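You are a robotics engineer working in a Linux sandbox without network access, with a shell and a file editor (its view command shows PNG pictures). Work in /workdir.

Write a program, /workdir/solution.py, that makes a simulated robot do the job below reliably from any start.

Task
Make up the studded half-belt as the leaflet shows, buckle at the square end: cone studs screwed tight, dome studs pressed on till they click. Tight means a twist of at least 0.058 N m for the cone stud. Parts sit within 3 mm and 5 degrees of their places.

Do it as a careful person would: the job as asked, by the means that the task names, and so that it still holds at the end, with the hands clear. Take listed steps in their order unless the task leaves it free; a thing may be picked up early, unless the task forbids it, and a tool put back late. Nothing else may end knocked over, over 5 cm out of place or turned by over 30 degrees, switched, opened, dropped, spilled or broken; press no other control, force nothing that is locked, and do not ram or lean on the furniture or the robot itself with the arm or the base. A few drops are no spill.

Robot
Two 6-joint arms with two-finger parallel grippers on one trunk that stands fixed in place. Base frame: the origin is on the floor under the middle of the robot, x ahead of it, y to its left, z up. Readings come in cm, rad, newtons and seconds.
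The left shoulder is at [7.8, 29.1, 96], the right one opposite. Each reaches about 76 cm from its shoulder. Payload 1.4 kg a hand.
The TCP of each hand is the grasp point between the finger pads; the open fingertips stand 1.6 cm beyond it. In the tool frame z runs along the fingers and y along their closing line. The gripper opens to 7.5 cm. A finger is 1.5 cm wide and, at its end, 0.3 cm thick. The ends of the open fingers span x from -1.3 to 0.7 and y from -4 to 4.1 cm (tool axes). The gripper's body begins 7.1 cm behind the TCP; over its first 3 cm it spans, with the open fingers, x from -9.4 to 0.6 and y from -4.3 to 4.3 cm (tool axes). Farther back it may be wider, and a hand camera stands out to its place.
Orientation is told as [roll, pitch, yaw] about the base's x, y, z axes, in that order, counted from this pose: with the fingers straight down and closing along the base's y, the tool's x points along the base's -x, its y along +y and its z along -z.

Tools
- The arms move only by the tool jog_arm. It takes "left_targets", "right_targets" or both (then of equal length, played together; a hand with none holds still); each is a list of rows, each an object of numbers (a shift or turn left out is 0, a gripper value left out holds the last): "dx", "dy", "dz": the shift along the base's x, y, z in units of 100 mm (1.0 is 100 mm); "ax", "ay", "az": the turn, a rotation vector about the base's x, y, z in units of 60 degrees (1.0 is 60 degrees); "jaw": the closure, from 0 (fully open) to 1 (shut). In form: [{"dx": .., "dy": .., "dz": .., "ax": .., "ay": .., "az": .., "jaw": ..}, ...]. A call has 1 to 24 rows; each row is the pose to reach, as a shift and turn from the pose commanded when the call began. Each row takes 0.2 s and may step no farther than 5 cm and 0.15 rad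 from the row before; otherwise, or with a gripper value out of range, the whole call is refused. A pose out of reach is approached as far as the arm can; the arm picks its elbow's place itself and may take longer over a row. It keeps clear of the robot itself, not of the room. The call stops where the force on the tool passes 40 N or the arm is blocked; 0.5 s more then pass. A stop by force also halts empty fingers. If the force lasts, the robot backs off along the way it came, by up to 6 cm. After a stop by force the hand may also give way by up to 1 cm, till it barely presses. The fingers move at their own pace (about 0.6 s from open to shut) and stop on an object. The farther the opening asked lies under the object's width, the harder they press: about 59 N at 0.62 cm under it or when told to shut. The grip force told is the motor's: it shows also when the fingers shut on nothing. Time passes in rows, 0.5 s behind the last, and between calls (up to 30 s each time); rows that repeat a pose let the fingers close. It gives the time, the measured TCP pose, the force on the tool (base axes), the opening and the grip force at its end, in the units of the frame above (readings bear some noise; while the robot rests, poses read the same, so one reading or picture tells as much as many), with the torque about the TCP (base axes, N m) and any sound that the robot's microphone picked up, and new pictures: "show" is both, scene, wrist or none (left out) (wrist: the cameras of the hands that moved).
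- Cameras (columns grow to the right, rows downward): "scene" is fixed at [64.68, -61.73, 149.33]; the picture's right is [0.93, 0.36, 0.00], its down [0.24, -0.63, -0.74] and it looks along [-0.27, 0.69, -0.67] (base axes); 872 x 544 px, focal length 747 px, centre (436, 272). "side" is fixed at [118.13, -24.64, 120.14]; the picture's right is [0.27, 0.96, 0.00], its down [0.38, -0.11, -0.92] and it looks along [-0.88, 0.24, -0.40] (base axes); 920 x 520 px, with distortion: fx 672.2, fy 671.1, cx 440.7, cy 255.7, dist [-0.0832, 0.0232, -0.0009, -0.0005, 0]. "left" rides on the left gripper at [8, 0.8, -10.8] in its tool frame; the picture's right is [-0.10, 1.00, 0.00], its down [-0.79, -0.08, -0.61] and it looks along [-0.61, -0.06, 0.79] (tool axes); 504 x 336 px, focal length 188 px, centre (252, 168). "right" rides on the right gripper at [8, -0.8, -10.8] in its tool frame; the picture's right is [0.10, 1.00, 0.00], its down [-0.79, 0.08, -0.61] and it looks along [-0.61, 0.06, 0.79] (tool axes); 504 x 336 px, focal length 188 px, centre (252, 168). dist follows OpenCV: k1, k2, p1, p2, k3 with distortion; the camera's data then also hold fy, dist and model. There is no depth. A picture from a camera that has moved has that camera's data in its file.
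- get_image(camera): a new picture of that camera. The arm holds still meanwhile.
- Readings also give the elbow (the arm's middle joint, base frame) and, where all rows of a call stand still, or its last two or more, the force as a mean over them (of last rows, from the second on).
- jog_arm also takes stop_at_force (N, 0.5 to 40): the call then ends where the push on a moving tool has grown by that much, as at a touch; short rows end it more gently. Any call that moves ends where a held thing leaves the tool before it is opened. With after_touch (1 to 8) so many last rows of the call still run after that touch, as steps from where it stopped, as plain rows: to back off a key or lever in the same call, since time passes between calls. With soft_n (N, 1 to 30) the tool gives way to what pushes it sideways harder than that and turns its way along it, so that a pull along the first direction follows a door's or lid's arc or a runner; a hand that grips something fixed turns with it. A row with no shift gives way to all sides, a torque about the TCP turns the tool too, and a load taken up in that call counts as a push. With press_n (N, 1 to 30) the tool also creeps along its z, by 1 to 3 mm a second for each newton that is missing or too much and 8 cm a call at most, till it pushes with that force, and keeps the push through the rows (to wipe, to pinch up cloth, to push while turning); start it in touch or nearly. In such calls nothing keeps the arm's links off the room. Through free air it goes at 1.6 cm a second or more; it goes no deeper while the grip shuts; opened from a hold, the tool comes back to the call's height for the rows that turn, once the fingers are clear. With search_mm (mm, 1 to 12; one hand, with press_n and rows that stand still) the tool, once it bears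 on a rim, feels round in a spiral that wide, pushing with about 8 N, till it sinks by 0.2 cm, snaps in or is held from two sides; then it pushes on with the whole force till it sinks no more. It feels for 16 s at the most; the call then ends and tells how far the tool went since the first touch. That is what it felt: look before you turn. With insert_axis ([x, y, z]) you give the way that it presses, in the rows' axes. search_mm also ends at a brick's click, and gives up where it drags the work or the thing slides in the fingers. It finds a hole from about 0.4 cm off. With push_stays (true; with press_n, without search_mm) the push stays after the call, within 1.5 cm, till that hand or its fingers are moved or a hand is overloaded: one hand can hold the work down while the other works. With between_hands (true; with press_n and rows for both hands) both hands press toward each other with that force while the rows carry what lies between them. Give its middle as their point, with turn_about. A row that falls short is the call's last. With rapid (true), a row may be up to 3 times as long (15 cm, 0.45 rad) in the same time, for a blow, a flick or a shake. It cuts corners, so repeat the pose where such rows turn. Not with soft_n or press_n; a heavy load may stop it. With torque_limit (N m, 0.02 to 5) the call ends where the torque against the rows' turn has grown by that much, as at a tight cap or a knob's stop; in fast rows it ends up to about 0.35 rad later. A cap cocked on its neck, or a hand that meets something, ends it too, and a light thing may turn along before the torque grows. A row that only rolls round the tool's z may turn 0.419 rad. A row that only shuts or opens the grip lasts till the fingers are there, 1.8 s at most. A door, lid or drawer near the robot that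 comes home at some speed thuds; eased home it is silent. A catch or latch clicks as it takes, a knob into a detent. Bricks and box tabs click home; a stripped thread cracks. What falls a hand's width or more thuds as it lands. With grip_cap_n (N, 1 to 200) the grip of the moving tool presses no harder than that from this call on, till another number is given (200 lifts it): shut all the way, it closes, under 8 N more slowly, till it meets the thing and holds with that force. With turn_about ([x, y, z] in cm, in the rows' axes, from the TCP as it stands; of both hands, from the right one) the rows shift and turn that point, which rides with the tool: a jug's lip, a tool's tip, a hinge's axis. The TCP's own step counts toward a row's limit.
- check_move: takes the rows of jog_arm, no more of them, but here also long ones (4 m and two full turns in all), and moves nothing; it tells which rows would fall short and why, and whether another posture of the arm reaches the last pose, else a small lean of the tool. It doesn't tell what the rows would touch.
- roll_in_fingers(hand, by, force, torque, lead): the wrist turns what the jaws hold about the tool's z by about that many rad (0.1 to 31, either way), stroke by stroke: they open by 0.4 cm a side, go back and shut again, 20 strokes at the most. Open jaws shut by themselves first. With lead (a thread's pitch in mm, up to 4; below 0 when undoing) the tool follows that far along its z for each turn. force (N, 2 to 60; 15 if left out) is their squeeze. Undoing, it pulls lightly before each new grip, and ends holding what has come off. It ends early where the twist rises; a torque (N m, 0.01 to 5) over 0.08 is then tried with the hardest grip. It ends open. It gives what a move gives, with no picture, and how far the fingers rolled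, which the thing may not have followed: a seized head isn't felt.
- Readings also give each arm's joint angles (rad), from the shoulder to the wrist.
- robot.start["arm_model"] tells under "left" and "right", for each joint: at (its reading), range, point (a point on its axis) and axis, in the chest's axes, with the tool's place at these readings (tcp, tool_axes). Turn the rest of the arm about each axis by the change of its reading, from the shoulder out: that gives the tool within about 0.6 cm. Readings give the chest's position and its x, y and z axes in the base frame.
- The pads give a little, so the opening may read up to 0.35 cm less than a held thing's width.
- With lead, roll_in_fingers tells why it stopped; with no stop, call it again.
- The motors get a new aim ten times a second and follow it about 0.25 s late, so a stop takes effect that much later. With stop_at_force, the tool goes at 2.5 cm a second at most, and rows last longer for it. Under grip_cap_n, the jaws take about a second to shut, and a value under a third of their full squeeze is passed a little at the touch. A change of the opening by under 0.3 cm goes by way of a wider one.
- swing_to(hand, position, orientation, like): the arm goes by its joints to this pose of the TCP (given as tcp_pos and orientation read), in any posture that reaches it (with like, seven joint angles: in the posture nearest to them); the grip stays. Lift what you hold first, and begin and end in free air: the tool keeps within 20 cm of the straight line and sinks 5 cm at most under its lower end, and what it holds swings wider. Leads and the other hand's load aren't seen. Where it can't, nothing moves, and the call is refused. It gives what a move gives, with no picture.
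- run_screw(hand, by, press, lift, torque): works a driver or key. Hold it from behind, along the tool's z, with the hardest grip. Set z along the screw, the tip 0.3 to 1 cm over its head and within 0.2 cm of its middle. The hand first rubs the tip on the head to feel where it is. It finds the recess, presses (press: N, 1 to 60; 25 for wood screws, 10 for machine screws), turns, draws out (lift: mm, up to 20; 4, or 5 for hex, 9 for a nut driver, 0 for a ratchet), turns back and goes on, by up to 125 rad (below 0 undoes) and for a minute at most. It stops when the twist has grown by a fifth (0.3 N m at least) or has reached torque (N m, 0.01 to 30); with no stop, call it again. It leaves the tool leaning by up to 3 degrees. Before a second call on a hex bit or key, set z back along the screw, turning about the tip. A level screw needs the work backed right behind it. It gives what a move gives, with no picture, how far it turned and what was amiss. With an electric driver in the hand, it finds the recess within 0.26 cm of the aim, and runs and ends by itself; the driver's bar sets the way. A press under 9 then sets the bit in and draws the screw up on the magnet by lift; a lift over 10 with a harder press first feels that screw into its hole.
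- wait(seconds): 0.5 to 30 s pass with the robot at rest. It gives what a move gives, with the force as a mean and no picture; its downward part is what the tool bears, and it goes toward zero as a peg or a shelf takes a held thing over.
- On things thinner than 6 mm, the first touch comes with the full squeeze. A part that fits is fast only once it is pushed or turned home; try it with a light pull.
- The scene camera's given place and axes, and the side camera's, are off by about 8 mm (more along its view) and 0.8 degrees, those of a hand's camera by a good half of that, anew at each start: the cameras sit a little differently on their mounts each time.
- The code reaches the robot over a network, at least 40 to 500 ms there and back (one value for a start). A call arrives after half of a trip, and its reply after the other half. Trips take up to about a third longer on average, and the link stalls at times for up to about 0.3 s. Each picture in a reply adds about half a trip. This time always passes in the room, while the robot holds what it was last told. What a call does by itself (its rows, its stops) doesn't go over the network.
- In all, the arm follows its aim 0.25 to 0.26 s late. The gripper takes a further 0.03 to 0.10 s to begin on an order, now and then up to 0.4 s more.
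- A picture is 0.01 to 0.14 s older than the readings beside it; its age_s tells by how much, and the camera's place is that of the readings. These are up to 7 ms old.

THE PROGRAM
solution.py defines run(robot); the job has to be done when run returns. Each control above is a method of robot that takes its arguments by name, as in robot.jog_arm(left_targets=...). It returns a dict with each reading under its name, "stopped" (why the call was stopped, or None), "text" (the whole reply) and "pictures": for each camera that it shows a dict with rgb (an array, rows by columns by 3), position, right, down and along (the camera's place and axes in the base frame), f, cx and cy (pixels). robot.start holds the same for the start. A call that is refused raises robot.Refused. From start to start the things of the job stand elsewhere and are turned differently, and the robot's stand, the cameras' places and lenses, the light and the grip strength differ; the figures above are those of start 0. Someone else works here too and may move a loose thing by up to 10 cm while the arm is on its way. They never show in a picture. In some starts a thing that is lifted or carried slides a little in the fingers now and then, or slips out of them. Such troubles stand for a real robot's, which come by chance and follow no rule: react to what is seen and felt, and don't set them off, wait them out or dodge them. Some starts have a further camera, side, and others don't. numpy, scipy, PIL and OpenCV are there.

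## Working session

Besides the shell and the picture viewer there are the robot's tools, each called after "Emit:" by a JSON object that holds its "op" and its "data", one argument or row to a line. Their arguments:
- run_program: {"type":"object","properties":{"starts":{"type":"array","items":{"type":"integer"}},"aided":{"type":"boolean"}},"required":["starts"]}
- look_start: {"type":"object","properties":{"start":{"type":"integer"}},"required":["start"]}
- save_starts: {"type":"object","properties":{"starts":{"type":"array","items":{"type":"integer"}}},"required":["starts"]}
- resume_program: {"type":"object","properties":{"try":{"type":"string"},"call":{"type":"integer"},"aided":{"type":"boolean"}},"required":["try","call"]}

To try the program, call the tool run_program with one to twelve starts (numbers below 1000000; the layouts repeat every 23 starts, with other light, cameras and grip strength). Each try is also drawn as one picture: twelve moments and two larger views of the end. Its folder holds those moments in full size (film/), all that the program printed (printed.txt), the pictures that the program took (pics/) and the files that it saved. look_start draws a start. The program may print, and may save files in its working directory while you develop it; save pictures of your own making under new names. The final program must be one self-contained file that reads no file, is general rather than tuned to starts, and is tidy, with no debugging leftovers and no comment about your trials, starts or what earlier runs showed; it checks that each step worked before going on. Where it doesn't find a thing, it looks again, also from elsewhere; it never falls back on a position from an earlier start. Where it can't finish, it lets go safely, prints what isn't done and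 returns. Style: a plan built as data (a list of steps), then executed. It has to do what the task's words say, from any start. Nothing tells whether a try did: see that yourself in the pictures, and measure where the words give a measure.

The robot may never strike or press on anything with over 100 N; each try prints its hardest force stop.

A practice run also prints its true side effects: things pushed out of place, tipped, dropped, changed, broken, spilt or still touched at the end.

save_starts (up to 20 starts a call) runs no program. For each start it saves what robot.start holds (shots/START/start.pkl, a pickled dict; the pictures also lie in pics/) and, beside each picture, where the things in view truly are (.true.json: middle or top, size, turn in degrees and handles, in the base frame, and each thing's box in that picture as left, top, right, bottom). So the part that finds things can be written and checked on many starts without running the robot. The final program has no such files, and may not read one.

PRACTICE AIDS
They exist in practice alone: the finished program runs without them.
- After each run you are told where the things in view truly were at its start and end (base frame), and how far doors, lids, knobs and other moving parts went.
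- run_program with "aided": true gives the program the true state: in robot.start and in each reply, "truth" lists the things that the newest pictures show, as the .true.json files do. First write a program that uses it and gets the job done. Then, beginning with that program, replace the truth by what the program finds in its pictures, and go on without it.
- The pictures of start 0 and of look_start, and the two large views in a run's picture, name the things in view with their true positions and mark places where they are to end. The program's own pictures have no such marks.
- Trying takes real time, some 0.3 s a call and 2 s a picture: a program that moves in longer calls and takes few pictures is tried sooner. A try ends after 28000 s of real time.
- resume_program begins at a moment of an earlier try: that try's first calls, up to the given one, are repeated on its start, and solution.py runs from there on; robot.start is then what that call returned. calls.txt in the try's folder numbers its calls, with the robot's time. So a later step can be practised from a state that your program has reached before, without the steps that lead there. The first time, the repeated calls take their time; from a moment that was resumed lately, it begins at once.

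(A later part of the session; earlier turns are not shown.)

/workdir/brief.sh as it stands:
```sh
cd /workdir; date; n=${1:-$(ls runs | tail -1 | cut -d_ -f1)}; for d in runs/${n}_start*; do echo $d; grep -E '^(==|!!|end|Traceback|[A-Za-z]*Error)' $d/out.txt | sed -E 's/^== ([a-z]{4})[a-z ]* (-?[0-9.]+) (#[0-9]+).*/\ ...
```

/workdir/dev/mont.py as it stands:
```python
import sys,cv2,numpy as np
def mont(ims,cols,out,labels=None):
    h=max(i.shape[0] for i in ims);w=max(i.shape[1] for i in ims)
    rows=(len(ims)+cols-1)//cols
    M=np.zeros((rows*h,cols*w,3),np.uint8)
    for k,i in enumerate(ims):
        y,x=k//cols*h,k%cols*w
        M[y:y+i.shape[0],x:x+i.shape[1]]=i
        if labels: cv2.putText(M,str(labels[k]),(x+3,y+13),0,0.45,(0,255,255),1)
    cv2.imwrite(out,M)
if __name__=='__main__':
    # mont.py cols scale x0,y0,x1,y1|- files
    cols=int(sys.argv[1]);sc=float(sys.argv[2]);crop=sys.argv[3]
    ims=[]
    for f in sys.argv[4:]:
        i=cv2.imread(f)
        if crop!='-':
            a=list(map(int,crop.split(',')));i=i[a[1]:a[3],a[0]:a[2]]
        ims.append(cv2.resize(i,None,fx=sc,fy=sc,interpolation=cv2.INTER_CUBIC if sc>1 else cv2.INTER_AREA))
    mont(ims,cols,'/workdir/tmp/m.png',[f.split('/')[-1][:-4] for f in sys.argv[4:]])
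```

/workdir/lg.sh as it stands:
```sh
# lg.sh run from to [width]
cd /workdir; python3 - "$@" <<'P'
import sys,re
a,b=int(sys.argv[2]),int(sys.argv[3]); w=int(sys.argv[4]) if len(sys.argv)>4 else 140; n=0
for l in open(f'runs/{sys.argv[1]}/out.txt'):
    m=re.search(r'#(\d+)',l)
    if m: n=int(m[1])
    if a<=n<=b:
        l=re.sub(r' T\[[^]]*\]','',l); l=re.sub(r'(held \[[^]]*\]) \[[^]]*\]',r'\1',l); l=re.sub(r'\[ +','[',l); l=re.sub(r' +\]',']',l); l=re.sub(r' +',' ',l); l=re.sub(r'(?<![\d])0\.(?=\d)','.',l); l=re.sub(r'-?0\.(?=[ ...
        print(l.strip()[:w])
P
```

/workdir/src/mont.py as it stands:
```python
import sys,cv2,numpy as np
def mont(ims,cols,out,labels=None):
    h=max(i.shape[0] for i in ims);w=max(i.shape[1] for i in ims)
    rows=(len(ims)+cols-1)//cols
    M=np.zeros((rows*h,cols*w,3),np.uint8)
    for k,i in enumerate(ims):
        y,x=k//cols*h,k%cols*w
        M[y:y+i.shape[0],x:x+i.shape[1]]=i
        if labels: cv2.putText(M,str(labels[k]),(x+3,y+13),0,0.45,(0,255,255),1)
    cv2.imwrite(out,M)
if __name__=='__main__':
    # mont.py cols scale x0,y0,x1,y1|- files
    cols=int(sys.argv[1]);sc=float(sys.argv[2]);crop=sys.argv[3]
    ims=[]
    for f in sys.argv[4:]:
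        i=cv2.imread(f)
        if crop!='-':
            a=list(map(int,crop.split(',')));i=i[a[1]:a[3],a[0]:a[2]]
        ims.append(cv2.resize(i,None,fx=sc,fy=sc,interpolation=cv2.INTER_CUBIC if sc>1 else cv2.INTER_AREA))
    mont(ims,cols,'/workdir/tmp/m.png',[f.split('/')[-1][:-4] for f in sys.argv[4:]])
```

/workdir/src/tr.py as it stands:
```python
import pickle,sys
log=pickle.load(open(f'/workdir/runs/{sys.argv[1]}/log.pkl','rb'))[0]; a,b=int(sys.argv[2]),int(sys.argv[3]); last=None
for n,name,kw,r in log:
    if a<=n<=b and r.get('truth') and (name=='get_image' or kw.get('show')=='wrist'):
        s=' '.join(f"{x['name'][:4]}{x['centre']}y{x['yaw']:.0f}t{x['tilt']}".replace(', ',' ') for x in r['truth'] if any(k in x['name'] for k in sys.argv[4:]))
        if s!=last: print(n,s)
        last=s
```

Emit:
{"op": "run_program", "data": {
  "starts": [36,47,51,52,59,63,64,66,44,23],
  "aided": true
}}

```text
start 36: the program ran to its end; ended at 257 s after 113 calls; force stops 0; side effects: none; picture: runs/035_start36/film.png
truly, at the start (base frame, cm): buckle tab middle [32.6, 5.3, 75.5], turned -58.0 degrees; ring tab middle [54.9, -22.0, 75.5], turned 140.0 degrees; filler strip middle [74.1, -7.3, 75.5], turned -28.0 degrees; face strap middle [56.2, 12.4, 75.4], turned -51.0 degrees; rosette washer middle [45.5, -6.9, 75.3], turned -37.0 degrees; rosette washer middle [49.9, -10.3, 75.3], turned -37.0 degrees; cone stud middle [25.4, 1.5, 75.0], turned 84.0 degrees; cone stud middle [35.2, -6.1, 75.0], turned 11.0 degrees; cone stud middle [37.7, -12.7, 75.0], turned -90.0 degrees; cone stud middle [51.5, -27.6, 75.0], turned -18.0 degrees; dome stud middle [39.7, -5.5, 74.6], turned -16.0 degrees; dome stud middle [41.4, -10.8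, 74.6], turned -20.0 degrees; dome stud middle [49.2, -15.7, 74.6], turned -56.0 degrees; strap rest middle [32.7, 5.2, 74.6], turned -58.0 degrees; brown box lid flap middle [21.8, 27.0, 74.1], turned to 0.0 degrees (shut 90.0, open 0.0); backing strap middle [52.7, -1.0, 75.6], turned -45.0 degrees
truly, at the end (base frame, cm): buckle tab middle [45.2, 6.4, 75.1], turned -45.0 degrees; ring tab middle [60.4, -8.8, 75.1], turned 135.0 degrees; filler strip middle [53.0, -1.5, 75.1], turned -45.0 degrees; face strap middle [53.0, -1.4, 75.6], turned -45.0 degrees; rosette washer middle [45.5, -6.9, 75.3], turned -37.0 degrees; rosette washer middle [49.9, -10.3, 75.3], turned -37.0 degrees; cone stud middle [25.4, 1.5, 75.0], turned 84.0 degrees; cone stud middle [35.2, -6.1, 75.0], turned 11.0 degrees; cone stud middle [37.7, -12.7, 75.0], turned -90.0 degrees; cone stud middle [51.5, -27.6, 75.0], turned -18.0 degrees; dome stud middle [39.7, -5.5, 74.6], turned -16.0 degrees; dome stud middle [41.4, -10.8, 74.6], turned -20.0 degrees; dome stud middle [49.2, -15.7, 74.6], turned -56.0 degrees; brown box left lid wing middle [23.4, 40.0, 74.1], turned to 0.0 degrees (shut 90.0, open 0.0); brown box left back ear middle [17.6, 47.2, 74.1], turned to 0.0 degrees (shut 90.0, open 0.0); brown box lid middle [15.9, 32.9, 74.1], turned to 0.0 degrees (shut 90.0, open 0.0)
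truly, parts that move: brown box lid flap turns from 90 (shut) to 0 (open) degrees: 0 at the start, 0 to 0 on the way, 0 at the end; brown box left lid wing turns from 90 (shut) to 0 (open) degrees: 0 at the start, 0 to 0 on the way, 0 at the end; brown box left back ear turns from 90 (shut) to 0 (open) degrees: 0 at the start, 0 to 0 on the way, 0 at the end; brown box lid turns from 90 (shut) to 0 (open) degrees: 0 at the start, 0 to 0 on the way, 0 at the end

start 47: the program ran to its end; ended at 17 s after 7 calls; force stops 0; side effects: none; picture: runs/035_start47/film.png
truly, at the start (base frame, cm): buckle tab middle [37.5, -5.1, 75.5], turned -38.0 degrees; ring tab middle [61.8, -25.7, 75.5], turned 142.0 degrees; filler strip middle [72.0, -3.5, 75.5], turned -46.0 degrees; face strap middle [56.8, 10.6, 75.4], turned -50.0 degrees; rosette washer middle [48.7, -9.4, 75.3], turned -41.0 degrees; rosette washer middle [52.9, -13.1, 75.3], turned -41.0 degrees; cone stud middle [38.3, -14.6, 75.0], turned -115.0 degrees; cone stud middle [50.9, -19.7, 75.0], turned -10.0 degrees; cone stud middle [41.2, -16.3, 75.0], turned -32.0 degrees; cone stud middle [49.8, -24.5, 75.0], turned -126.0 degrees; dome stud middle [43.1, -0.7, 74.6], turned 170.0 degrees; dome stud middle [46.8, -16.5, 74.6], turned -19.0 degrees; dome stud middle [55.9, -18.7, 74.6], turned 132.0 degrees; brown box lid flap middle [25.3, 23.5, 74.1], turned to 0.0 degrees (shut 90.0, open 0.0); strap rest middle [37.6, -5.2, 74.6], turned -38.0 degrees; brown box lid middle [19.4, 29.4, 74.1], turned to 0.0 degrees (shut 90.0, open 0.0)
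truly, at the end (base frame, cm): buckle tab middle [37.5, -5.1, 75.5], turned -38.0 degrees; ring tab middle [61.8, -25.7, 75.5], turned 142.0 degrees; filler strip middle [72.0, -3.5, 75.5], turned -46.0 degrees; face strap middle [56.8, 10.6, 75.4], turned -50.0 degrees; rosette washer middle [48.7, -9.4, 75.3], turned -41.0 degrees; rosette washer middle [52.9, -13.1, 75.3], turned -41.0 degrees; cone stud middle [38.3, -14.6, 75.0], turned -115.0 degrees; cone stud middle [50.9, -19.7, 75.0], turned -10.0 degrees; cone stud middle [41.2, -16.3, 75.0], turned -32.0 degrees; cone stud middle [49.8, -24.5, 75.0], turned -126.0 degrees; dome stud middle [43.1, -0.7, 74.6], turned 170.0 degrees; dome stud middle [46.8, -16.5, 74.6], turned -19.0 degrees; dome stud middle [55.9, -18.7, 74.6], turned 132.0 degrees; brown box left lid wing middle [26.9, 36.5, 74.1], turned to 0.0 degrees (shut 90.0, open 0.0); brown box left back ear middle [21.1, 43.6, 74.1], turned to 0.0 degrees (shut 90.0, open 0.0); brown box lid middle [19.4, 29.4, 74.1], turned to 0.0 degrees (shut 90.0, open 0.0)
truly, parts that move: brown box lid flap turns from 90 (shut) to 0 (open) degrees: 0 at the start, 0 to 0 on the way, 0 at the end; brown box lid turns from 90 (shut) to 0 (open) degrees: 0 at the start, 0 to 0 on the way, 0 at the end; brown box left lid wing turns from 90 (shut) to 0 (open) degrees: 0 at the start, 0 to 0 on the way, 0 at the end; brown box left back ear turns from 90 (shut) to 0 (open) degrees: 0 at the start, 0 to 0 on the way, 0 at the end

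start 51: the program ran to its end; ended at 180 s after 87 calls; force stops 0; side effects: none; picture: runs/035_start51/film.png
truly, at the start (base frame, cm): buckle tab middle [34.8, 14.2, 75.5], turned -96.0 degrees; ring tab middle [40.7, -22.4, 75.5], turned 96.0 degrees; filler strip middle [65.9, -21.7, 75.5], turned -75.0 degrees; face strap middle [62.3, 9.2, 75.4], turned -96.0 degrees; rosette washer middle [43.2, -0.7, 75.3], turned -90.0 degrees; rosette washer middle [43.2, -6.3, 75.3], turned -90.0 degrees; cone stud middle [36.5, -0.1, 75.0], turned -96.0 degrees; cone stud middle [32.4, 4.2, 75.0], turned 3.0 degrees; cone stud middle [35.4, -3.5, 75.0], turned -76.0 degrees; cone stud middle [34.2, -17.3, 75.0], turned 6.0 degrees; dome stud middle [43.0, 8.4, 74.6], turned 14.0 degrees; dome stud middle [37.7, 4.2, 74.6], turned 31.0 degrees; dome stud middle [43.5, -12.1, 74.6], turned -38.0 degrees; strap rest middle [34.8, 14.0, 74.6], turned -96.0 degrees; strap rest middle [40.7, -22.3, 74.6], turned -84.0 degrees; washer rest middle [43.2, -3.5, 74.6], turned -90.0 degrees
truly, at the end (base frame, cm): buckle tab middle [51.6, 7.5, 75.1], turned -90.0 degrees; ring tab middle [51.4, -13.9, 75.1], turned 90.0 degrees; filler strip middle [51.5, -3.5, 75.1], turned -90.0 degrees; face strap middle [51.5, -3.6, 75.6], turned -91.0 degrees; rosette washer middle [43.2, -0.7, 75.3], turned -90.0 degrees; rosette washer middle [43.2, -6.3, 75.3], turned -90.0 degrees; cone stud middle [36.5, -0.1, 75.0], turned -96.0 degrees; cone stud middle [32.4, 4.2, 75.0], turned 3.0 degrees; cone stud middle [35.4, -3.5, 75.0], turned -76.0 degrees; cone stud middle [34.2, -17.3, 75.0], turned 6.0 degrees; dome stud middle [43.0, 8.4, 74.6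], turned 14.0 degrees; dome stud middle [37.7, 4.2, 74.6], turned 31.0 degrees; dome stud middle [43.5, -12.1, 74.6], turned -38.0 degrees; brown box right lid wing middle [39.2, 46.8, 74.1], turned to 0.0 degrees (shut 90.0, open 0.0); brown box right back ear middle [38.2, 55.9, 74.1], turned to 0.0 degrees (shut 90.0, open 0.0); brown box lid flap middle [49.5, 38.7, 74.1], turned to 0.0 degrees (shut 90.0, open 0.0)
truly, parts that move: brown box right lid wing turns from 90 (shut) to 0 (open) degrees: 0 at the start, 0 to 0 on the way, 0 at the end; brown box right back ear turns from 90 (shut) to 0 (open) degrees: 0 at the start, 0 to 0 on the way, 0 at the end; brown box lid flap turns from 90 (shut) to 0 (open) degrees: 0 at the start, 0 to 0 on the way, 0 at the end

start 52: the program ran to its end; ended at 258 s after 103 calls; force stops 0; side effects: none; picture: runs/035_start52/film.png
truly, at the start (base frame, cm): buckle tab middle [28.5, 9.5, 75.5], turned -25.0 degrees; ring tab middle [56.5, -16.8, 75.5], turned 140.0 degrees; filler strip middle [72.7, 0.8, 75.5], turned -57.0 degrees; face strap middle [52.7, 20.8, 75.4], turned -45.0 degrees; rosette washer middle [48.1, -0.9, 75.3], turned -47.0 degrees; rosette washer middle [52.0, -5.0, 75.3], turned -47.0 degrees; cone stud middle [36.1, 3.5, 75.0], turned -51.0 degrees; cone stud middle [41.5, 2.0, 75.0], turned -36.0 degrees; cone stud middle [38.3, -4.7, 75.0], turned 61.0 degrees; cone stud middle [46.2, -12.4, 75.0], turned 15.0 degrees; dome stud middle [44.8, 3.3, 74.6], turned 152.0 degrees; dome stud middle [43.9, -4.1, 74.6], turned -51.0 degrees; dome stud middle [41.6, -8.3, 74.6], turned -50.0 degrees; strap rest middle [28.6, 9.4, 74.6], turned -25.0 degrees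; strap rest middle [52.7, 20.8, 74.6], turned -45.0 degrees; brown box lid flap middle [21.8, 34.1, 74.1], turned to 0.0 degrees (shut 90.0, open 0.0)
truly, at the end (base frame, cm): buckle tab middle [45.2, 13.4, 75.1], turned -45.0 degrees; ring tab middle [60.4, -1.8, 75.1], turned 135.0 degrees; filler strip middle [53.0, 5.7, 75.1], turned -45.0 degrees; face strap middle [53.1, 5.6, 75.6], turned -45.0 degrees; rosette washer middle [48.1, -0.9, 75.3], turned -47.0 degrees; rosette washer middle [52.0, -5.0, 75.3], turned -47.0 degrees; cone stud middle [36.1, 3.5, 75.0], turned -51.0 degrees; cone stud middle [41.5, 2.0, 75.0], turned -36.0 degrees; cone stud middle [38.3, -4.7, 75.0], turned 61.0 degrees; cone stud middle [46.2, -12.4, 75.0], turned 15.0 degrees; dome stud middle [44.8, 3.3, 74.6], turned 152.0 degrees; dome stud middle [43.9, -4.1, 74.6], turned -51.0 degrees; dome stud middle [41.6, -8.3, 74.6], turned -50.0 degrees; brown box lid flap middle [21.8, 34.1, 74.1], turned to 0.0 degrees (shut 90.0, open 0.0); brown box left lid wing middle [23.3, 47.1, 74.1], turned to 0.0 degrees (shut 90.0, open 0.0); brown box lid middle [15.9, 40.0, 74.1], turned to 0.0 degrees (shut 90.0, open 0.0)
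truly, parts that move: brown box lid flap turns from 90 (shut) to 0 (open) degrees: 0 at the start, 0 to 0 on the way, 0 at the end; brown box left lid wing turns from 90 (shut) to 0 (open) degrees: 0 at the start, 0 to 0 on the way, 0 at the end; brown box lid turns from 90 (shut) to 0 (open) degrees: 0 at the start, 0 to 0 on the way, 0 at the end

start 59: the program ran to its end; ended at 250 s after 123 calls; force stops 0; side effects: none; picture: runs/035_start59/film.png
truly, at the start (base frame, cm): buckle tab middle [32.6, 5.3, 75.5], turned -58.0 degrees; ring tab middle [54.9, -22.0, 75.5], turned 140.0 degrees; filler strip middle [74.1, -7.3, 75.5], turned -28.0 degrees; face strap middle [56.2, 12.4, 75.4], turned -51.0 degrees; rosette washer middle [45.5, -6.9, 75.3], turned -37.0 degrees; rosette washer middle [49.9, -10.3, 75.3], turned -37.0 degrees; cone stud middle [25.4, 1.5, 75.0], turned 84.0 degrees; cone stud middle [35.2, -6.1, 75.0], turned 11.0 degrees; cone stud middle [37.7, -12.8, 75.0], turned -90.0 degrees; cone stud middle [51.5, -27.6, 75.0], turned -18.0 degrees; dome stud middle [39.7, -5.5, 74.6], turned -16.0 degrees; dome stud middle [41.4, -10.9, 74.6], turned -20.0 degrees; dome stud middle [49.2, -15.7, 74.6], turned -56.0 degrees; strap rest middle [32.7, 5.2, 74.6], turned -58.0 degrees; washer rest middle [47.7, -8.6, 74.6], turned -37.0 degrees; brown box lid flap middle [21.8, 27.0, 74.1], turned to 0.0 degrees (shut 90.0, open 0.0)
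truly, at the end (base frame, cm): buckle tab middle [45.2, 6.4, 75.1], turned -45.0 degrees; ring tab middle [60.5, -8.8, 75.1], turned 136.0 degrees; filler strip middle [53.0, -1.4, 75.1], turned -45.0 degrees; face strap middle [53.0, -1.5, 75.6], turned -45.0 degrees; rosette washer middle [45.5, -6.9, 75.3], turned -37.0 degrees; rosette washer middle [49.9, -10.3, 75.3], turned -37.0 degrees; cone stud middle [25.4, 1.5, 75.0], turned 84.0 degrees; cone stud middle [35.2, -6.1, 75.0], turned 11.0 degrees; cone stud middle [37.7, -12.8, 75.0], turned -90.0 degrees; cone stud middle [51.5, -27.6, 75.0], turned -18.0 degrees; dome stud middle [39.7, -5.5, 74.6], turned -16.0 degrees; dome stud middle [41.4, -10.9, 74.6], turned -20.0 degrees; dome stud middle [49.2, -15.7, 74.6], turned -56.0 degrees; brown box left lid wing middle [23.4, 40.0, 74.1], turned to 0.0 degrees (shut 90.0, open 0.0); brown box left back ear middle [17.6, 47.2, 74.1], turned to 0.0 degrees (shut 90.0, open 0.0); brown box lid middle [15.9, 32.9, 74.1], turned to 0.0 degrees (shut 90.0, open 0.0)
truly, parts that move: brown box lid flap turns from 90 (shut) to 0 (open) degrees: 0 at the start, 0 to 0 on the way, 0 at the end; brown box left lid wing turns from 90 (shut) to 0 (open) degrees: 0 at the start, 0 to 0 on the way, 0 at the end; brown box left back ear turns from 90 (shut) to 0 (open) degrees: 0 at the start, 0 to 0 on the way, 0 at the end; brown box lid turns from 90 (shut) to 0 (open) degrees: 0 at the start, 0 to 0 on the way, 0 at the end

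start 63: the program ran to its end; ended at 18 s after 7 calls; force stops 0; side effects: none; picture: runs/035_start63/film.png
truly, at the start (base frame, cm): buckle tab middle [35.1, 1.3, 75.5], turned -37.0 degrees; ring tab middle [62.6, -24.8, 75.5], turned 145.0 degrees; filler strip middle [76.0, -7.0, 75.5], turned -18.0 degrees; face strap middle [61.5, 7.6, 75.4], turned -32.0 degrees; rosette washer middle [52.0, -12.4, 75.3], turned -48.0 degrees; rosette washer middle [55.7, -16.6, 75.3], turned -48.0 degrees; cone stud middle [46.4, -10.1, 75.0], turned 103.0 degrees; cone stud middle [43.6, -12.5, 75.0], turned -67.0 degrees; cone stud middle [53.3, -28.2, 75.0], turned -17.0 degrees; cone stud middle [42.4, -17.8, 75.0], turned -62.0 degrees; dome stud middle [42.4, -4.3, 74.6], turned -139.0 degrees; dome stud middle [42.1, -8.7, 74.6], turned -47.0 degrees; dome stud middle [48.6, -19.3, 74.6], turned -109.0 degrees; strap rest middle [35.3, 1.2, 74.6], turned -37.0 degrees; brown box lid flap middle [25.3, 23.5, 74.1], turned to 0.0 degrees (shut 90.0, open 0.0); brown box lid middle [19.4, 29.4, 74.1], turned to 0.0 degrees (shut 90.0, open 0.0)
truly, at the end (base frame, cm): buckle tab middle [35.1, 1.3, 75.5], turned -37.0 degrees; ring tab middle [62.6, -24.8, 75.5], turned 145.0 degrees; filler strip middle [76.0, -7.0, 75.5], turned -18.0 degrees; face strap middle [61.5, 7.6, 75.4], turned -32.0 degrees; rosette washer middle [52.0, -12.4, 75.3], turned -48.0 degrees; rosette washer middle [55.7, -16.6, 75.3], turned -48.0 degrees; cone stud middle [46.4, -10.1, 75.0], turned 103.0 degrees; cone stud middle [43.6, -12.5, 75.0], turned -67.0 degrees; cone stud middle [53.3, -28.2, 75.0], turned -17.0 degrees; cone stud middle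 [42.4, -17.8, 75.0], turned -62.0 degrees; dome stud middle [42.4, -4.3, 74.6], turned -139.0 degrees; dome stud middle [42.1, -8.7, 74.6], turned -47.0 degrees; dome stud middle [48.6, -19.3, 74.6], turned -109.0 degrees; brown box left lid wing middle [26.9, 36.5, 74.1], turned to 0.0 degrees (shut 90.0, open 0.0); brown box left back ear middle [21.1, 43.6, 74.1], turned to 0.0 degrees (shut 90.0, open 0.0); box leaflet middle [32.8, 61.1, 87.3], turned -45.0 degrees
truly, parts that move: brown box lid flap turns from 90 (shut) to 0 (open) degrees: 0 at the start, 0 to 0 on the way, 0 at the end; brown box lid turns from 90 (shut) to 0 (open) degrees: 0 at the start, 0 to 0 on the way, 0 at the end; brown box left lid wing turns from 90 (shut) to 0 (open) degrees: 0 at the start, 0 to 0 on the way, 0 at the end; brown box left back ear turns from 90 (shut) to 0 (open) degrees: 0 at the start, 0 to 0 on the way, 0 at the end

start 64: the program ran to its end; ended at 273 s after 124 calls; force stops 0; side effects: none; picture: runs/035_start64/film.png
truly, at the start (base frame, cm): buckle tab middle [35.4, -0.2, 75.5], turned -71.0 degrees; ring tab middle [60.6, -24.1, 75.5], turned 135.0 degrees; filler strip middle [76.0, -6.9, 75.5], turned -48.0 degrees; face strap middle [57.6, 9.8, 75.4], turned -50.0 degrees; rosette washer middle [48.8, -9.3, 75.3], turned -40.0 degrees; rosette washer middle [53.1, -12.9, 75.3], turned -40.0 degrees; cone stud middle [37.9, -10.9, 75.0], turned -75.0 degrees; cone stud middle [41.1, -15.4, 75.0], turned -105.0 degrees; cone stud middle [44.6, -19.7, 75.0], turned 95.0 degrees; cone stud middle [55.0, -32.0, 75.0], turned -131.0 degrees; dome stud middle [42.2, -9.8, 74.6], turned -85.0 degrees; dome stud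 middle [46.2, -16.3, 74.6], turned -54.0 degrees; dome stud middle [50.4, -18.0, 74.6], turned -15.0 degrees; strap rest middle [35.4, -0.4, 74.6], turned -71.0 degrees; brown box lid flap middle [25.3, 23.5, 74.1], turned to 0.0 degrees (shut 90.0, open 0.0); washer rest middle [50.9, -11.1, 74.6], turned -40.0 degrees
truly, at the end (base frame, cm): buckle tab middle [48.7, 2.8, 75.1], turned -45.0 degrees; ring tab middle [64.1, -12.4, 75.1], turned 135.0 degrees; filler strip middle [56.5, -4.9, 75.1], turned -45.0 degrees; face strap middle [56.6, -5.0, 75.6], turned -45.0 degrees; rosette washer middle [48.8, -9.3, 75.3], turned -40.0 degrees; rosette washer middle [53.1, -12.9, 75.3], turned -40.0 degrees; cone stud middle [37.9, -10.9, 75.0], turned -75.0 degrees; cone stud middle [41.1, -15.4, 75.0], turned -105.0 degrees; cone stud middle [44.6, -19.7, 75.0], turned 95.0 degrees; cone stud middle [55.0, -32.0, 75.0], turned -131.0 degrees; dome stud middle [42.2, -9.8, 74.6], turned -85.0 degrees; dome stud middle [46.2, -16.3, 74.6], turned -54.0 degrees; dome stud middle [50.4, -18.0, 74.6], turned -15.0 degrees; brown box left lid wing middle [26.9, 36.5, 74.1], turned to 0.0 degrees (shut 90.0, open 0.0); brown box left back ear middle [21.1, 43.6, 74.1], turned to 0.0 degrees (shut 90.0, open 0.0); brown box lid middle [19.4, 29.4, 74.1], turned to 0.0 degrees (shut 90.0, open 0.0)
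truly, parts that move: brown box lid flap turns from 90 (shut) to 0 (open) degrees: 0 at the start, 0 to 0 on the way, 0 at the end; brown box left lid wing turns from 90 (shut) to 0 (open) degrees: 0 at the start, 0 to 0 on the way, 0 at the end; brown box left back ear turns from 90 (shut) to 0 (open) degrees: 0 at the start, 0 to 0 on the way, 0 at the end; brown box lid turns from 90 (shut) to 0 (open) degrees: 0 at the start, 0 to 0 on the way, 0 at the end

start 66: the program ran to its end; ended at 197 s after 92 calls; force stops 0; side effects: none; picture: runs/035_start66/film.png
truly, at the start (base frame, cm): buckle tab middle [29.1, 3.2, 75.5], turned -15.0 degrees; ring tab middle [54.6, -25.2, 75.5], turned 145.0 degrees; filler strip middle [71.7, 1.7, 75.5], turned -37.0 degrees; face strap middle [55.7, 16.5, 75.4], turned -61.0 degrees; rosette washer middle [45.6, -6.4, 75.3], turned -50.0 degrees; rosette washer middle [49.2, -10.7, 75.3], turned -50.0 degrees; cone stud middle [37.9, -6.6, 75.0], turned -20.0 degrees; cone stud middle [34.6, -9.3, 75.0], turned -60.0 degrees; cone stud middle [44.0, -17.9, 75.0], turned 16.0 degrees; cone stud middle [47.2, -20.5, 75.0], turned -3.0 degrees; dome stud middle [36.4, -2.7, 74.6], turned 18.0 degrees; dome stud middle [39.9, -11.8, 74.6], turned -39.0 degrees; dome stud middle [52.1, -14.9, 74.6], turned 79.0 degrees; strap rest middle [29.2, 3.2, 74.6], turned -15.0 degrees; brown box lid flap middle [21.8, 27.0, 74.1], turned to 0.0 degrees (shut 90.0, open 0.0); washer rest middle [47.4, -8.6, 74.6], turned -50.0 degrees
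truly, at the end (base frame, cm): buckle tab middle [45.3, 6.3, 75.1], turned -45.0 degrees; ring tab middle [60.4, -8.8, 75.1], turned 135.0 degrees; filler strip middle [53.1, -1.4, 75.1], turned -46.0 degrees; face strap middle [53.1, -1.5, 75.6], turned -45.0 degrees; rosette washer middle [45.6, -6.4, 75.3], turned -50.0 degrees; rosette washer middle [49.2, -10.7, 75.3], turned -50.0 degrees; cone stud middle [37.9, -6.6, 75.0], turned -20.0 degrees; cone stud middle [34.6, -9.3, 75.0], turned -60.0 degrees; cone stud middle [44.0, -17.9, 75.0], turned 16.0 degrees; cone stud middle [47.2, -20.5, 75.0], turned -3.0 degrees; dome stud middle [36.4, -2.7, 74.6], turned 18.0 degrees; dome stud middle [39.9, -11.8, 74.6], turned -39.0 degrees; dome stud middle [52.1, -14.9, 74.6], turned 79.0 degrees; brown box left lid wing middle [23.4, 40.0, 74.1], turned to 0.0 degrees (shut 90.0, open 0.0); brown box left back ear middle [17.6, 47.2, 74.1], turned to 0.0 degrees (shut 90.0, open 0.0); brown box lid middle [15.9, 32.9, 74.1], turned to 0.0 degrees (shut 90.0, open 0.0)
truly, parts that move: brown box lid flap turns from 90 (shut) to 0 (open) degrees: 0 at the start, 0 to 0 on the way, 0 at the end; brown box left lid wing turns from 90 (shut) to 0 (open) degrees: 0 at the start, 0 to 0 on the way, 0 at the end; brown box left back ear turns from 90 (shut) to 0 (open) degrees: 0 at the start, 0 to 0 on the way, 0 at the end; brown box lid turns from 90 (shut) to 0 (open) degrees: 0 at the start, 0 to 0 on the way, 0 at the end

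start 44: the program ran to its end; ended at 420 s after 220 calls; force stops 0; side effects: none; picture: runs/035_start44/film.png
truly, at the start (base frame, cm): buckle tab middle [34.2, 8.5, 75.5], turned -42.0 degrees; ring tab middle [60.0, -20.1, 75.5], turned 132.0 degrees; filler strip middle [70.6, 3.2, 75.5], turned -44.0 degrees; face strap middle [58.9, 20.8, 75.4], turned -38.0 degrees; rosette washer middle [48.2, -1.4, 75.3], turned -40.0 degrees; rosette washer middle [52.4, -5.1, 75.3], turned -40.0 degrees; cone stud middle [42.6, 2.8, 75.0], turned 166.0 degrees; cone stud middle [40.4, -7.1, 75.0], turned 2.0 degrees; cone stud middle [46.9, -12.7, 75.0], turned -49.0 degrees; cone stud middle [51.9, -14.8, 75.0], turned 164.0 degrees; dome stud middle [39.1, -0.9, 74.6], turned 60.0 degrees; dome stud middle [45.6, -8.4, 74.6], turned 83.0 degrees; dome stud middle [58.2, -10.9, 74.6], turned 135.0 degrees; strap rest middle [34.3, 8.4, 74.6], turned -42.0 degrees; brown box lid flap middle [25.3, 30.5, 74.1], turned to 0.0 degrees (shut 90.0, open 0.0); strap rest middle [58.9, 20.8, 74.6], turned -38.0 degrees
truly, at the end (base frame, cm): buckle tab middle [45.7, 7.1, 75.2], turned -51.0 degrees; ring tab middle [59.2, -9.6, 75.0], turned 129.0 degrees; filler strip middle [52.6, -1.5, 75.1], turned -51.0 degrees; face strap middle [52.6, -1.6, 75.7], turned -51.0 degrees; rosette washer middle [47.8, -1.8, 75.3], turned -44.0 degrees; rosette washer middle [51.8, -5.7, 75.3], turned -41.0 degrees; cone stud middle [42.6, 2.8, 75.0], turned 166.0 degrees; cone stud middle [40.4, -7.1, 75.0], turned 2.0 degrees; cone stud middle [46.9, -12.7, 75.0], turned -49.0 degrees; cone stud middle [51.9, -14.8, 75.0], turned 164.0 degrees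; dome stud middle [39.1, -0.9, 74.6], turned 60.0 degrees; dome stud middle [45.6, -8.4, 74.6], turned 83.0 degrees; dome stud middle [57.3, -11.6, 74.6], turned 142.0 degrees; brown box left lid wing middle [26.9, 43.5, 74.1], turned to 0.0 degrees (shut 90.0, open 0.0); brown box lid middle [19.4, 36.4, 74.1], turned to 0.0 degrees (shut 90.0, open 0.0); brown box lid flap middle [25.3, 30.5, 74.1], turned to 0.0 degrees (shut 90.0, open 0.0)
truly, parts that move: brown box lid flap turns from 90 (shut) to 0 (open) degrees: 0 at the start, 0 to 0 on the way, 0 at the end; brown box left lid wing turns from 90 (shut) to 0 (open) degrees: 0 at the start, 0 to 0 on the way, 0 at the end; brown box lid turns from 90 (shut) to 0 (open) degrees: 0 at the start, 0 to 0 on the way, 0 at the end

start 23: the program ran to its end; ended at 202 s after 98 calls; force stops 0; side effects: none; picture: runs/035_start23/film.png
truly, at the start (base frame, cm): buckle tab middle [27.2, 14.7, 75.5], turned -55.0 degrees; ring tab middle [54.1, -11.8, 75.5], turned 133.0 degrees; filler strip middle [65.1, 10.1, 75.5], turned -54.0 degrees; face strap middle [48.0, 25.5, 75.4], turned -46.0 degrees; rosette washer middle [41.2, 5.9, 75.3], turned -41.0 degrees; rosette washer middle [45.5, 2.2, 75.3], turned -41.0 degrees; cone stud middle [34.4, 2.9, 75.0], turned 23.0 degrees; cone stud middle [30.2, 2.1, 75.0], turned -144.0 degrees; cone stud middle [47.4, -5.5, 75.0], turned -79.0 degrees; cone stud middle [39.3, -6.1, 75.0], turned 105.0 degrees; dome stud middle [34.6, 8.2, 74.6], turned 74.0 degrees; dome stud middle [36.3, -2.3, 74.6], turned 8.0 degrees; dome stud middle [40.7, -1.0, 74.6], turned -172.0 degrees; strap rest middle [27.3, 14.5, 74.6], turned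 -55.0 degrees; washer rest middle [43.3, 4.1, 74.6], turned -41.0 degrees; strap rest middle [54.0, -11.8, 74.6], turned -47.0 degrees
truly, at the end (base frame, cm): buckle tab middle [41.7, 16.9, 75.1], turned -45.0 degrees; ring tab middle [57.0, 1.7, 75.1], turned 135.0 degrees; filler strip middle [49.6, 9.2, 75.1], turned -45.0 degrees; face strap middle [49.5, 9.1, 75.6], turned -45.0 degrees; rosette washer middle [41.2, 5.9, 75.3], turned -41.0 degrees; rosette washer middle [45.5, 2.2, 75.3], turned -41.0 degrees; cone stud middle [34.4, 2.9, 75.0], turned 23.0 degrees; cone stud middle [30.2, 2.1, 75.0], turned -144.0 degrees; cone stud middle [47.4, -5.5, 75.0], turned -79.0 degrees; cone stud middle [39.3, -6.1, 75.0], turned 105.0 degrees; dome stud middle [34.6, 8.2, 74.6], turned 74.0 degrees; dome stud middle [36.3, -2.3, 74.6], turned 8.0 degrees; dome stud middle [40.7, -1.0, 74.6], turned -172.0 degrees; brown box lid flap middle [18.2, 37.6, 74.1], turned to 0.0 degrees (shut 90.0, open 0.0); brown box left lid wing middle [19.8, 50.6, 74.1], turned to 0.0 degrees (shut 90.0, open 0.0); brown box lid middle [12.3, 43.5, 74.1], turned to 0.0 degrees (shut 90.0, open 0.0)
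truly, parts that move: brown box lid flap turns from 90 (shut) to 0 (open) degrees: 0 at the start, 0 to 0 on the way, 0 at the end; brown box left lid wing turns from 90 (shut) to 0 (open) degrees: 0 at the start, 0 to 0 on the way, 0 at the end; brown box lid turns from 90 (shut) to 0 (open) degrees: 0 at the start, 0 to 0 on the way, 0 at the end
```

```bash
cd /workdir; sh brief.sh
```

```text
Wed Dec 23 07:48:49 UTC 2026
runs/035_start23
buck#11 fill#31 ring#52 face#80 !! The half-belt is made up. end real=149 
runs/035_start36
buck#11 fill#31 ring#76 face#96 !! The half-belt is made up. end real=186 
runs/035_start44
buck#10 fill#33 ring#61 face#90 !! Trouble: the backing strap is not where it should be face#124 !! Trouble: the backing strap is not where it should be face#154 !! Trouble: the backing strap is not where it should be face#196 !! The half-belt is made up. end real=320 
runs/035_start47
!! Trouble: the mat is not to be seen !! Trouble: the mat is not to be seen !! Trouble: the mat is not to be seen !! Trouble: the mat is not to be seen !! Trouble: the mat is not to be seen !! Not done: buckle tab, filler strip, ring tab, face strap end real=21 
runs/035_start51
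buck#11 fill#30 ring#49 face#68 !! The half-belt is made up. end real=136 
runs/035_start52
buck#10 fill#28 ring#68 face#85 !! The half-belt is made up. end real=189 
runs/035_start59
buck#11 fill#34 ring#76 face#99 !! The half-belt is made up. end real=187 
runs/035_start63
!! Trouble: the mat is not to be seen !! Trouble: the mat is not to be seen !! Trouble: the mat is not to be seen !! Trouble: the mat is not to be seen !! Trouble: the mat is not to be seen !! Not done: buckle tab, filler strip, ring tab, face strap end real=32 
runs/035_start64
buck#12 fill#30 ring#78 face#102 !! The half-belt is made up. end real=199 
runs/035_start66
buck#10 fill#30 ring#51 face#72 !! The half-belt is made up. end real=148 
```

```bash
cd /workdir/src; export OPENBLAS_NUM_THREADS=1; sh ../lg.sh 035_start44 90 125 150; python tr.py 035_start44 88 125 backing face; python mont.py 2 0.8 - $(ls ../runs/035_start47/pics/*scene.png | tail -1) $(ls ../runs/035_start63/pics/*scene.png | tail -1)
```

```text
#90 r [-.06 0 -.15] .2 M.90
seat ring tab .84 [-.02 .02 .04] .38 strap [.18 0 0] .1 [[.04 .06 -.02] foot .8 tilt 0 yaw 135.0]
== face strap .0 #90 t=177.2 real=141
take Grip left cost .9 pitch 30 roll 0 at [0 0 .35] from [-11.6 14.85 1.17] to [.18 0 2.53] spare 5.8 2.2
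#93 l [.15 .02 .15] .0 M.86
#95 l [-.05 -.02 0] .1 M.85
got #97 F[-.3 -.4 -1.9] w3.95 g23.4
#98 l [-.62 -.23 -.09] .1 M.94 held [-.05 0 0] m=.85 [[.02 .03 .04] foot 3.6 tilt 0 yaw -45.0]
#99 l [.32 .24 .05] .1 M.95 held [0 0 -.01] m=.88 [[.02 .04 .02] foot 4.0 tilt 0 yaw -45.0]
#104 l [0 -.09 -.1] .1 M.94 held [0 0 0] m=.90 [[.01 .04 -.01] foot 2.8 tilt 0 yaw -45.0]
#106 l [.05 .06 .1] .0 M.94 held [-.01 0 0] m=.89 [[-.01 .02 .02] foot 3.2 tilt 0 yaw -45.0]
#112 l [.02 .07 .21] .2 M.91 held [.01 0 0] m=.92 [[-.02 .04 .03] foot 2.7 tilt 0 yaw -45.0]
sunk -.04 ahead .78 [.04 .04 1.47] [.04 0 1.36] #112 F[-7. 6.3 12.6] w3.95 g23.4
#114 l [-.36 -.14 -.15] .3 M.75 held [0 0 0] m=.84 [[.02 -.03 -.04] foot 3.8 tilt 0 yaw -45.0] backing strap:.2 buckle tab:.3 filler strip:.2
!! Trouble: the backing strap is not where it should be
#115 l [.1 .01 .13] .1 M.51 held [0 0 0] m=.93 [[.07 -.1 -.07] foot 3.8 tilt 0 yaw -38.0] backing strap:.1 buckle tab:.3 ring tab:.3 filler strip:.2
#120 l [.08 -.11 -.17] .1 M.61 backing strap:.1 ring tab:.2 filler strip:.2
== face strap .0 #124 t=None real=191
take Grip left cost .7 pitch 30 roll 0 at [0 0 .35] from [-11.56 14.79 1.17] to [.09 -2.03 2.53] spare 5.5 2.5
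88 face[58.9 20.8 75.4]y-38t0 back[56.3 2.4 75.6]y-45t0
98 face[59.4 5.8 77.9]y-45t0 back[56.3 2.4 75.6]y-45t0
99 face[57.0 1.9 78.3]y-45t0 back[54.8 1.0 75.6]y-47t0
104 face[56.7 1.9 77.0]y-45t0 back[54.8 1.0 75.6]y-47t0
106 face[56.7 2.0 77.5]y-45t0 back[54.8 1.0 75.6]y-47t0
112 face[56.7 2.0 77.0]y-45t0 back[54.8 1.0 75.6]y-47t0
114 face[59.7 5.7 78.0]y-45t0 back[54.8 1.0 75.6]y-47t0
115 face[58.9 20.5 78.0]y-38t0 back[54.8 1.0 75.6]y-47t0
120 face[58.9 20.8 75.4]y-38t0 back[54.8 1.0 75.6]y-47t0
124 face[58.9 20.8 75.4]y-38t0
```

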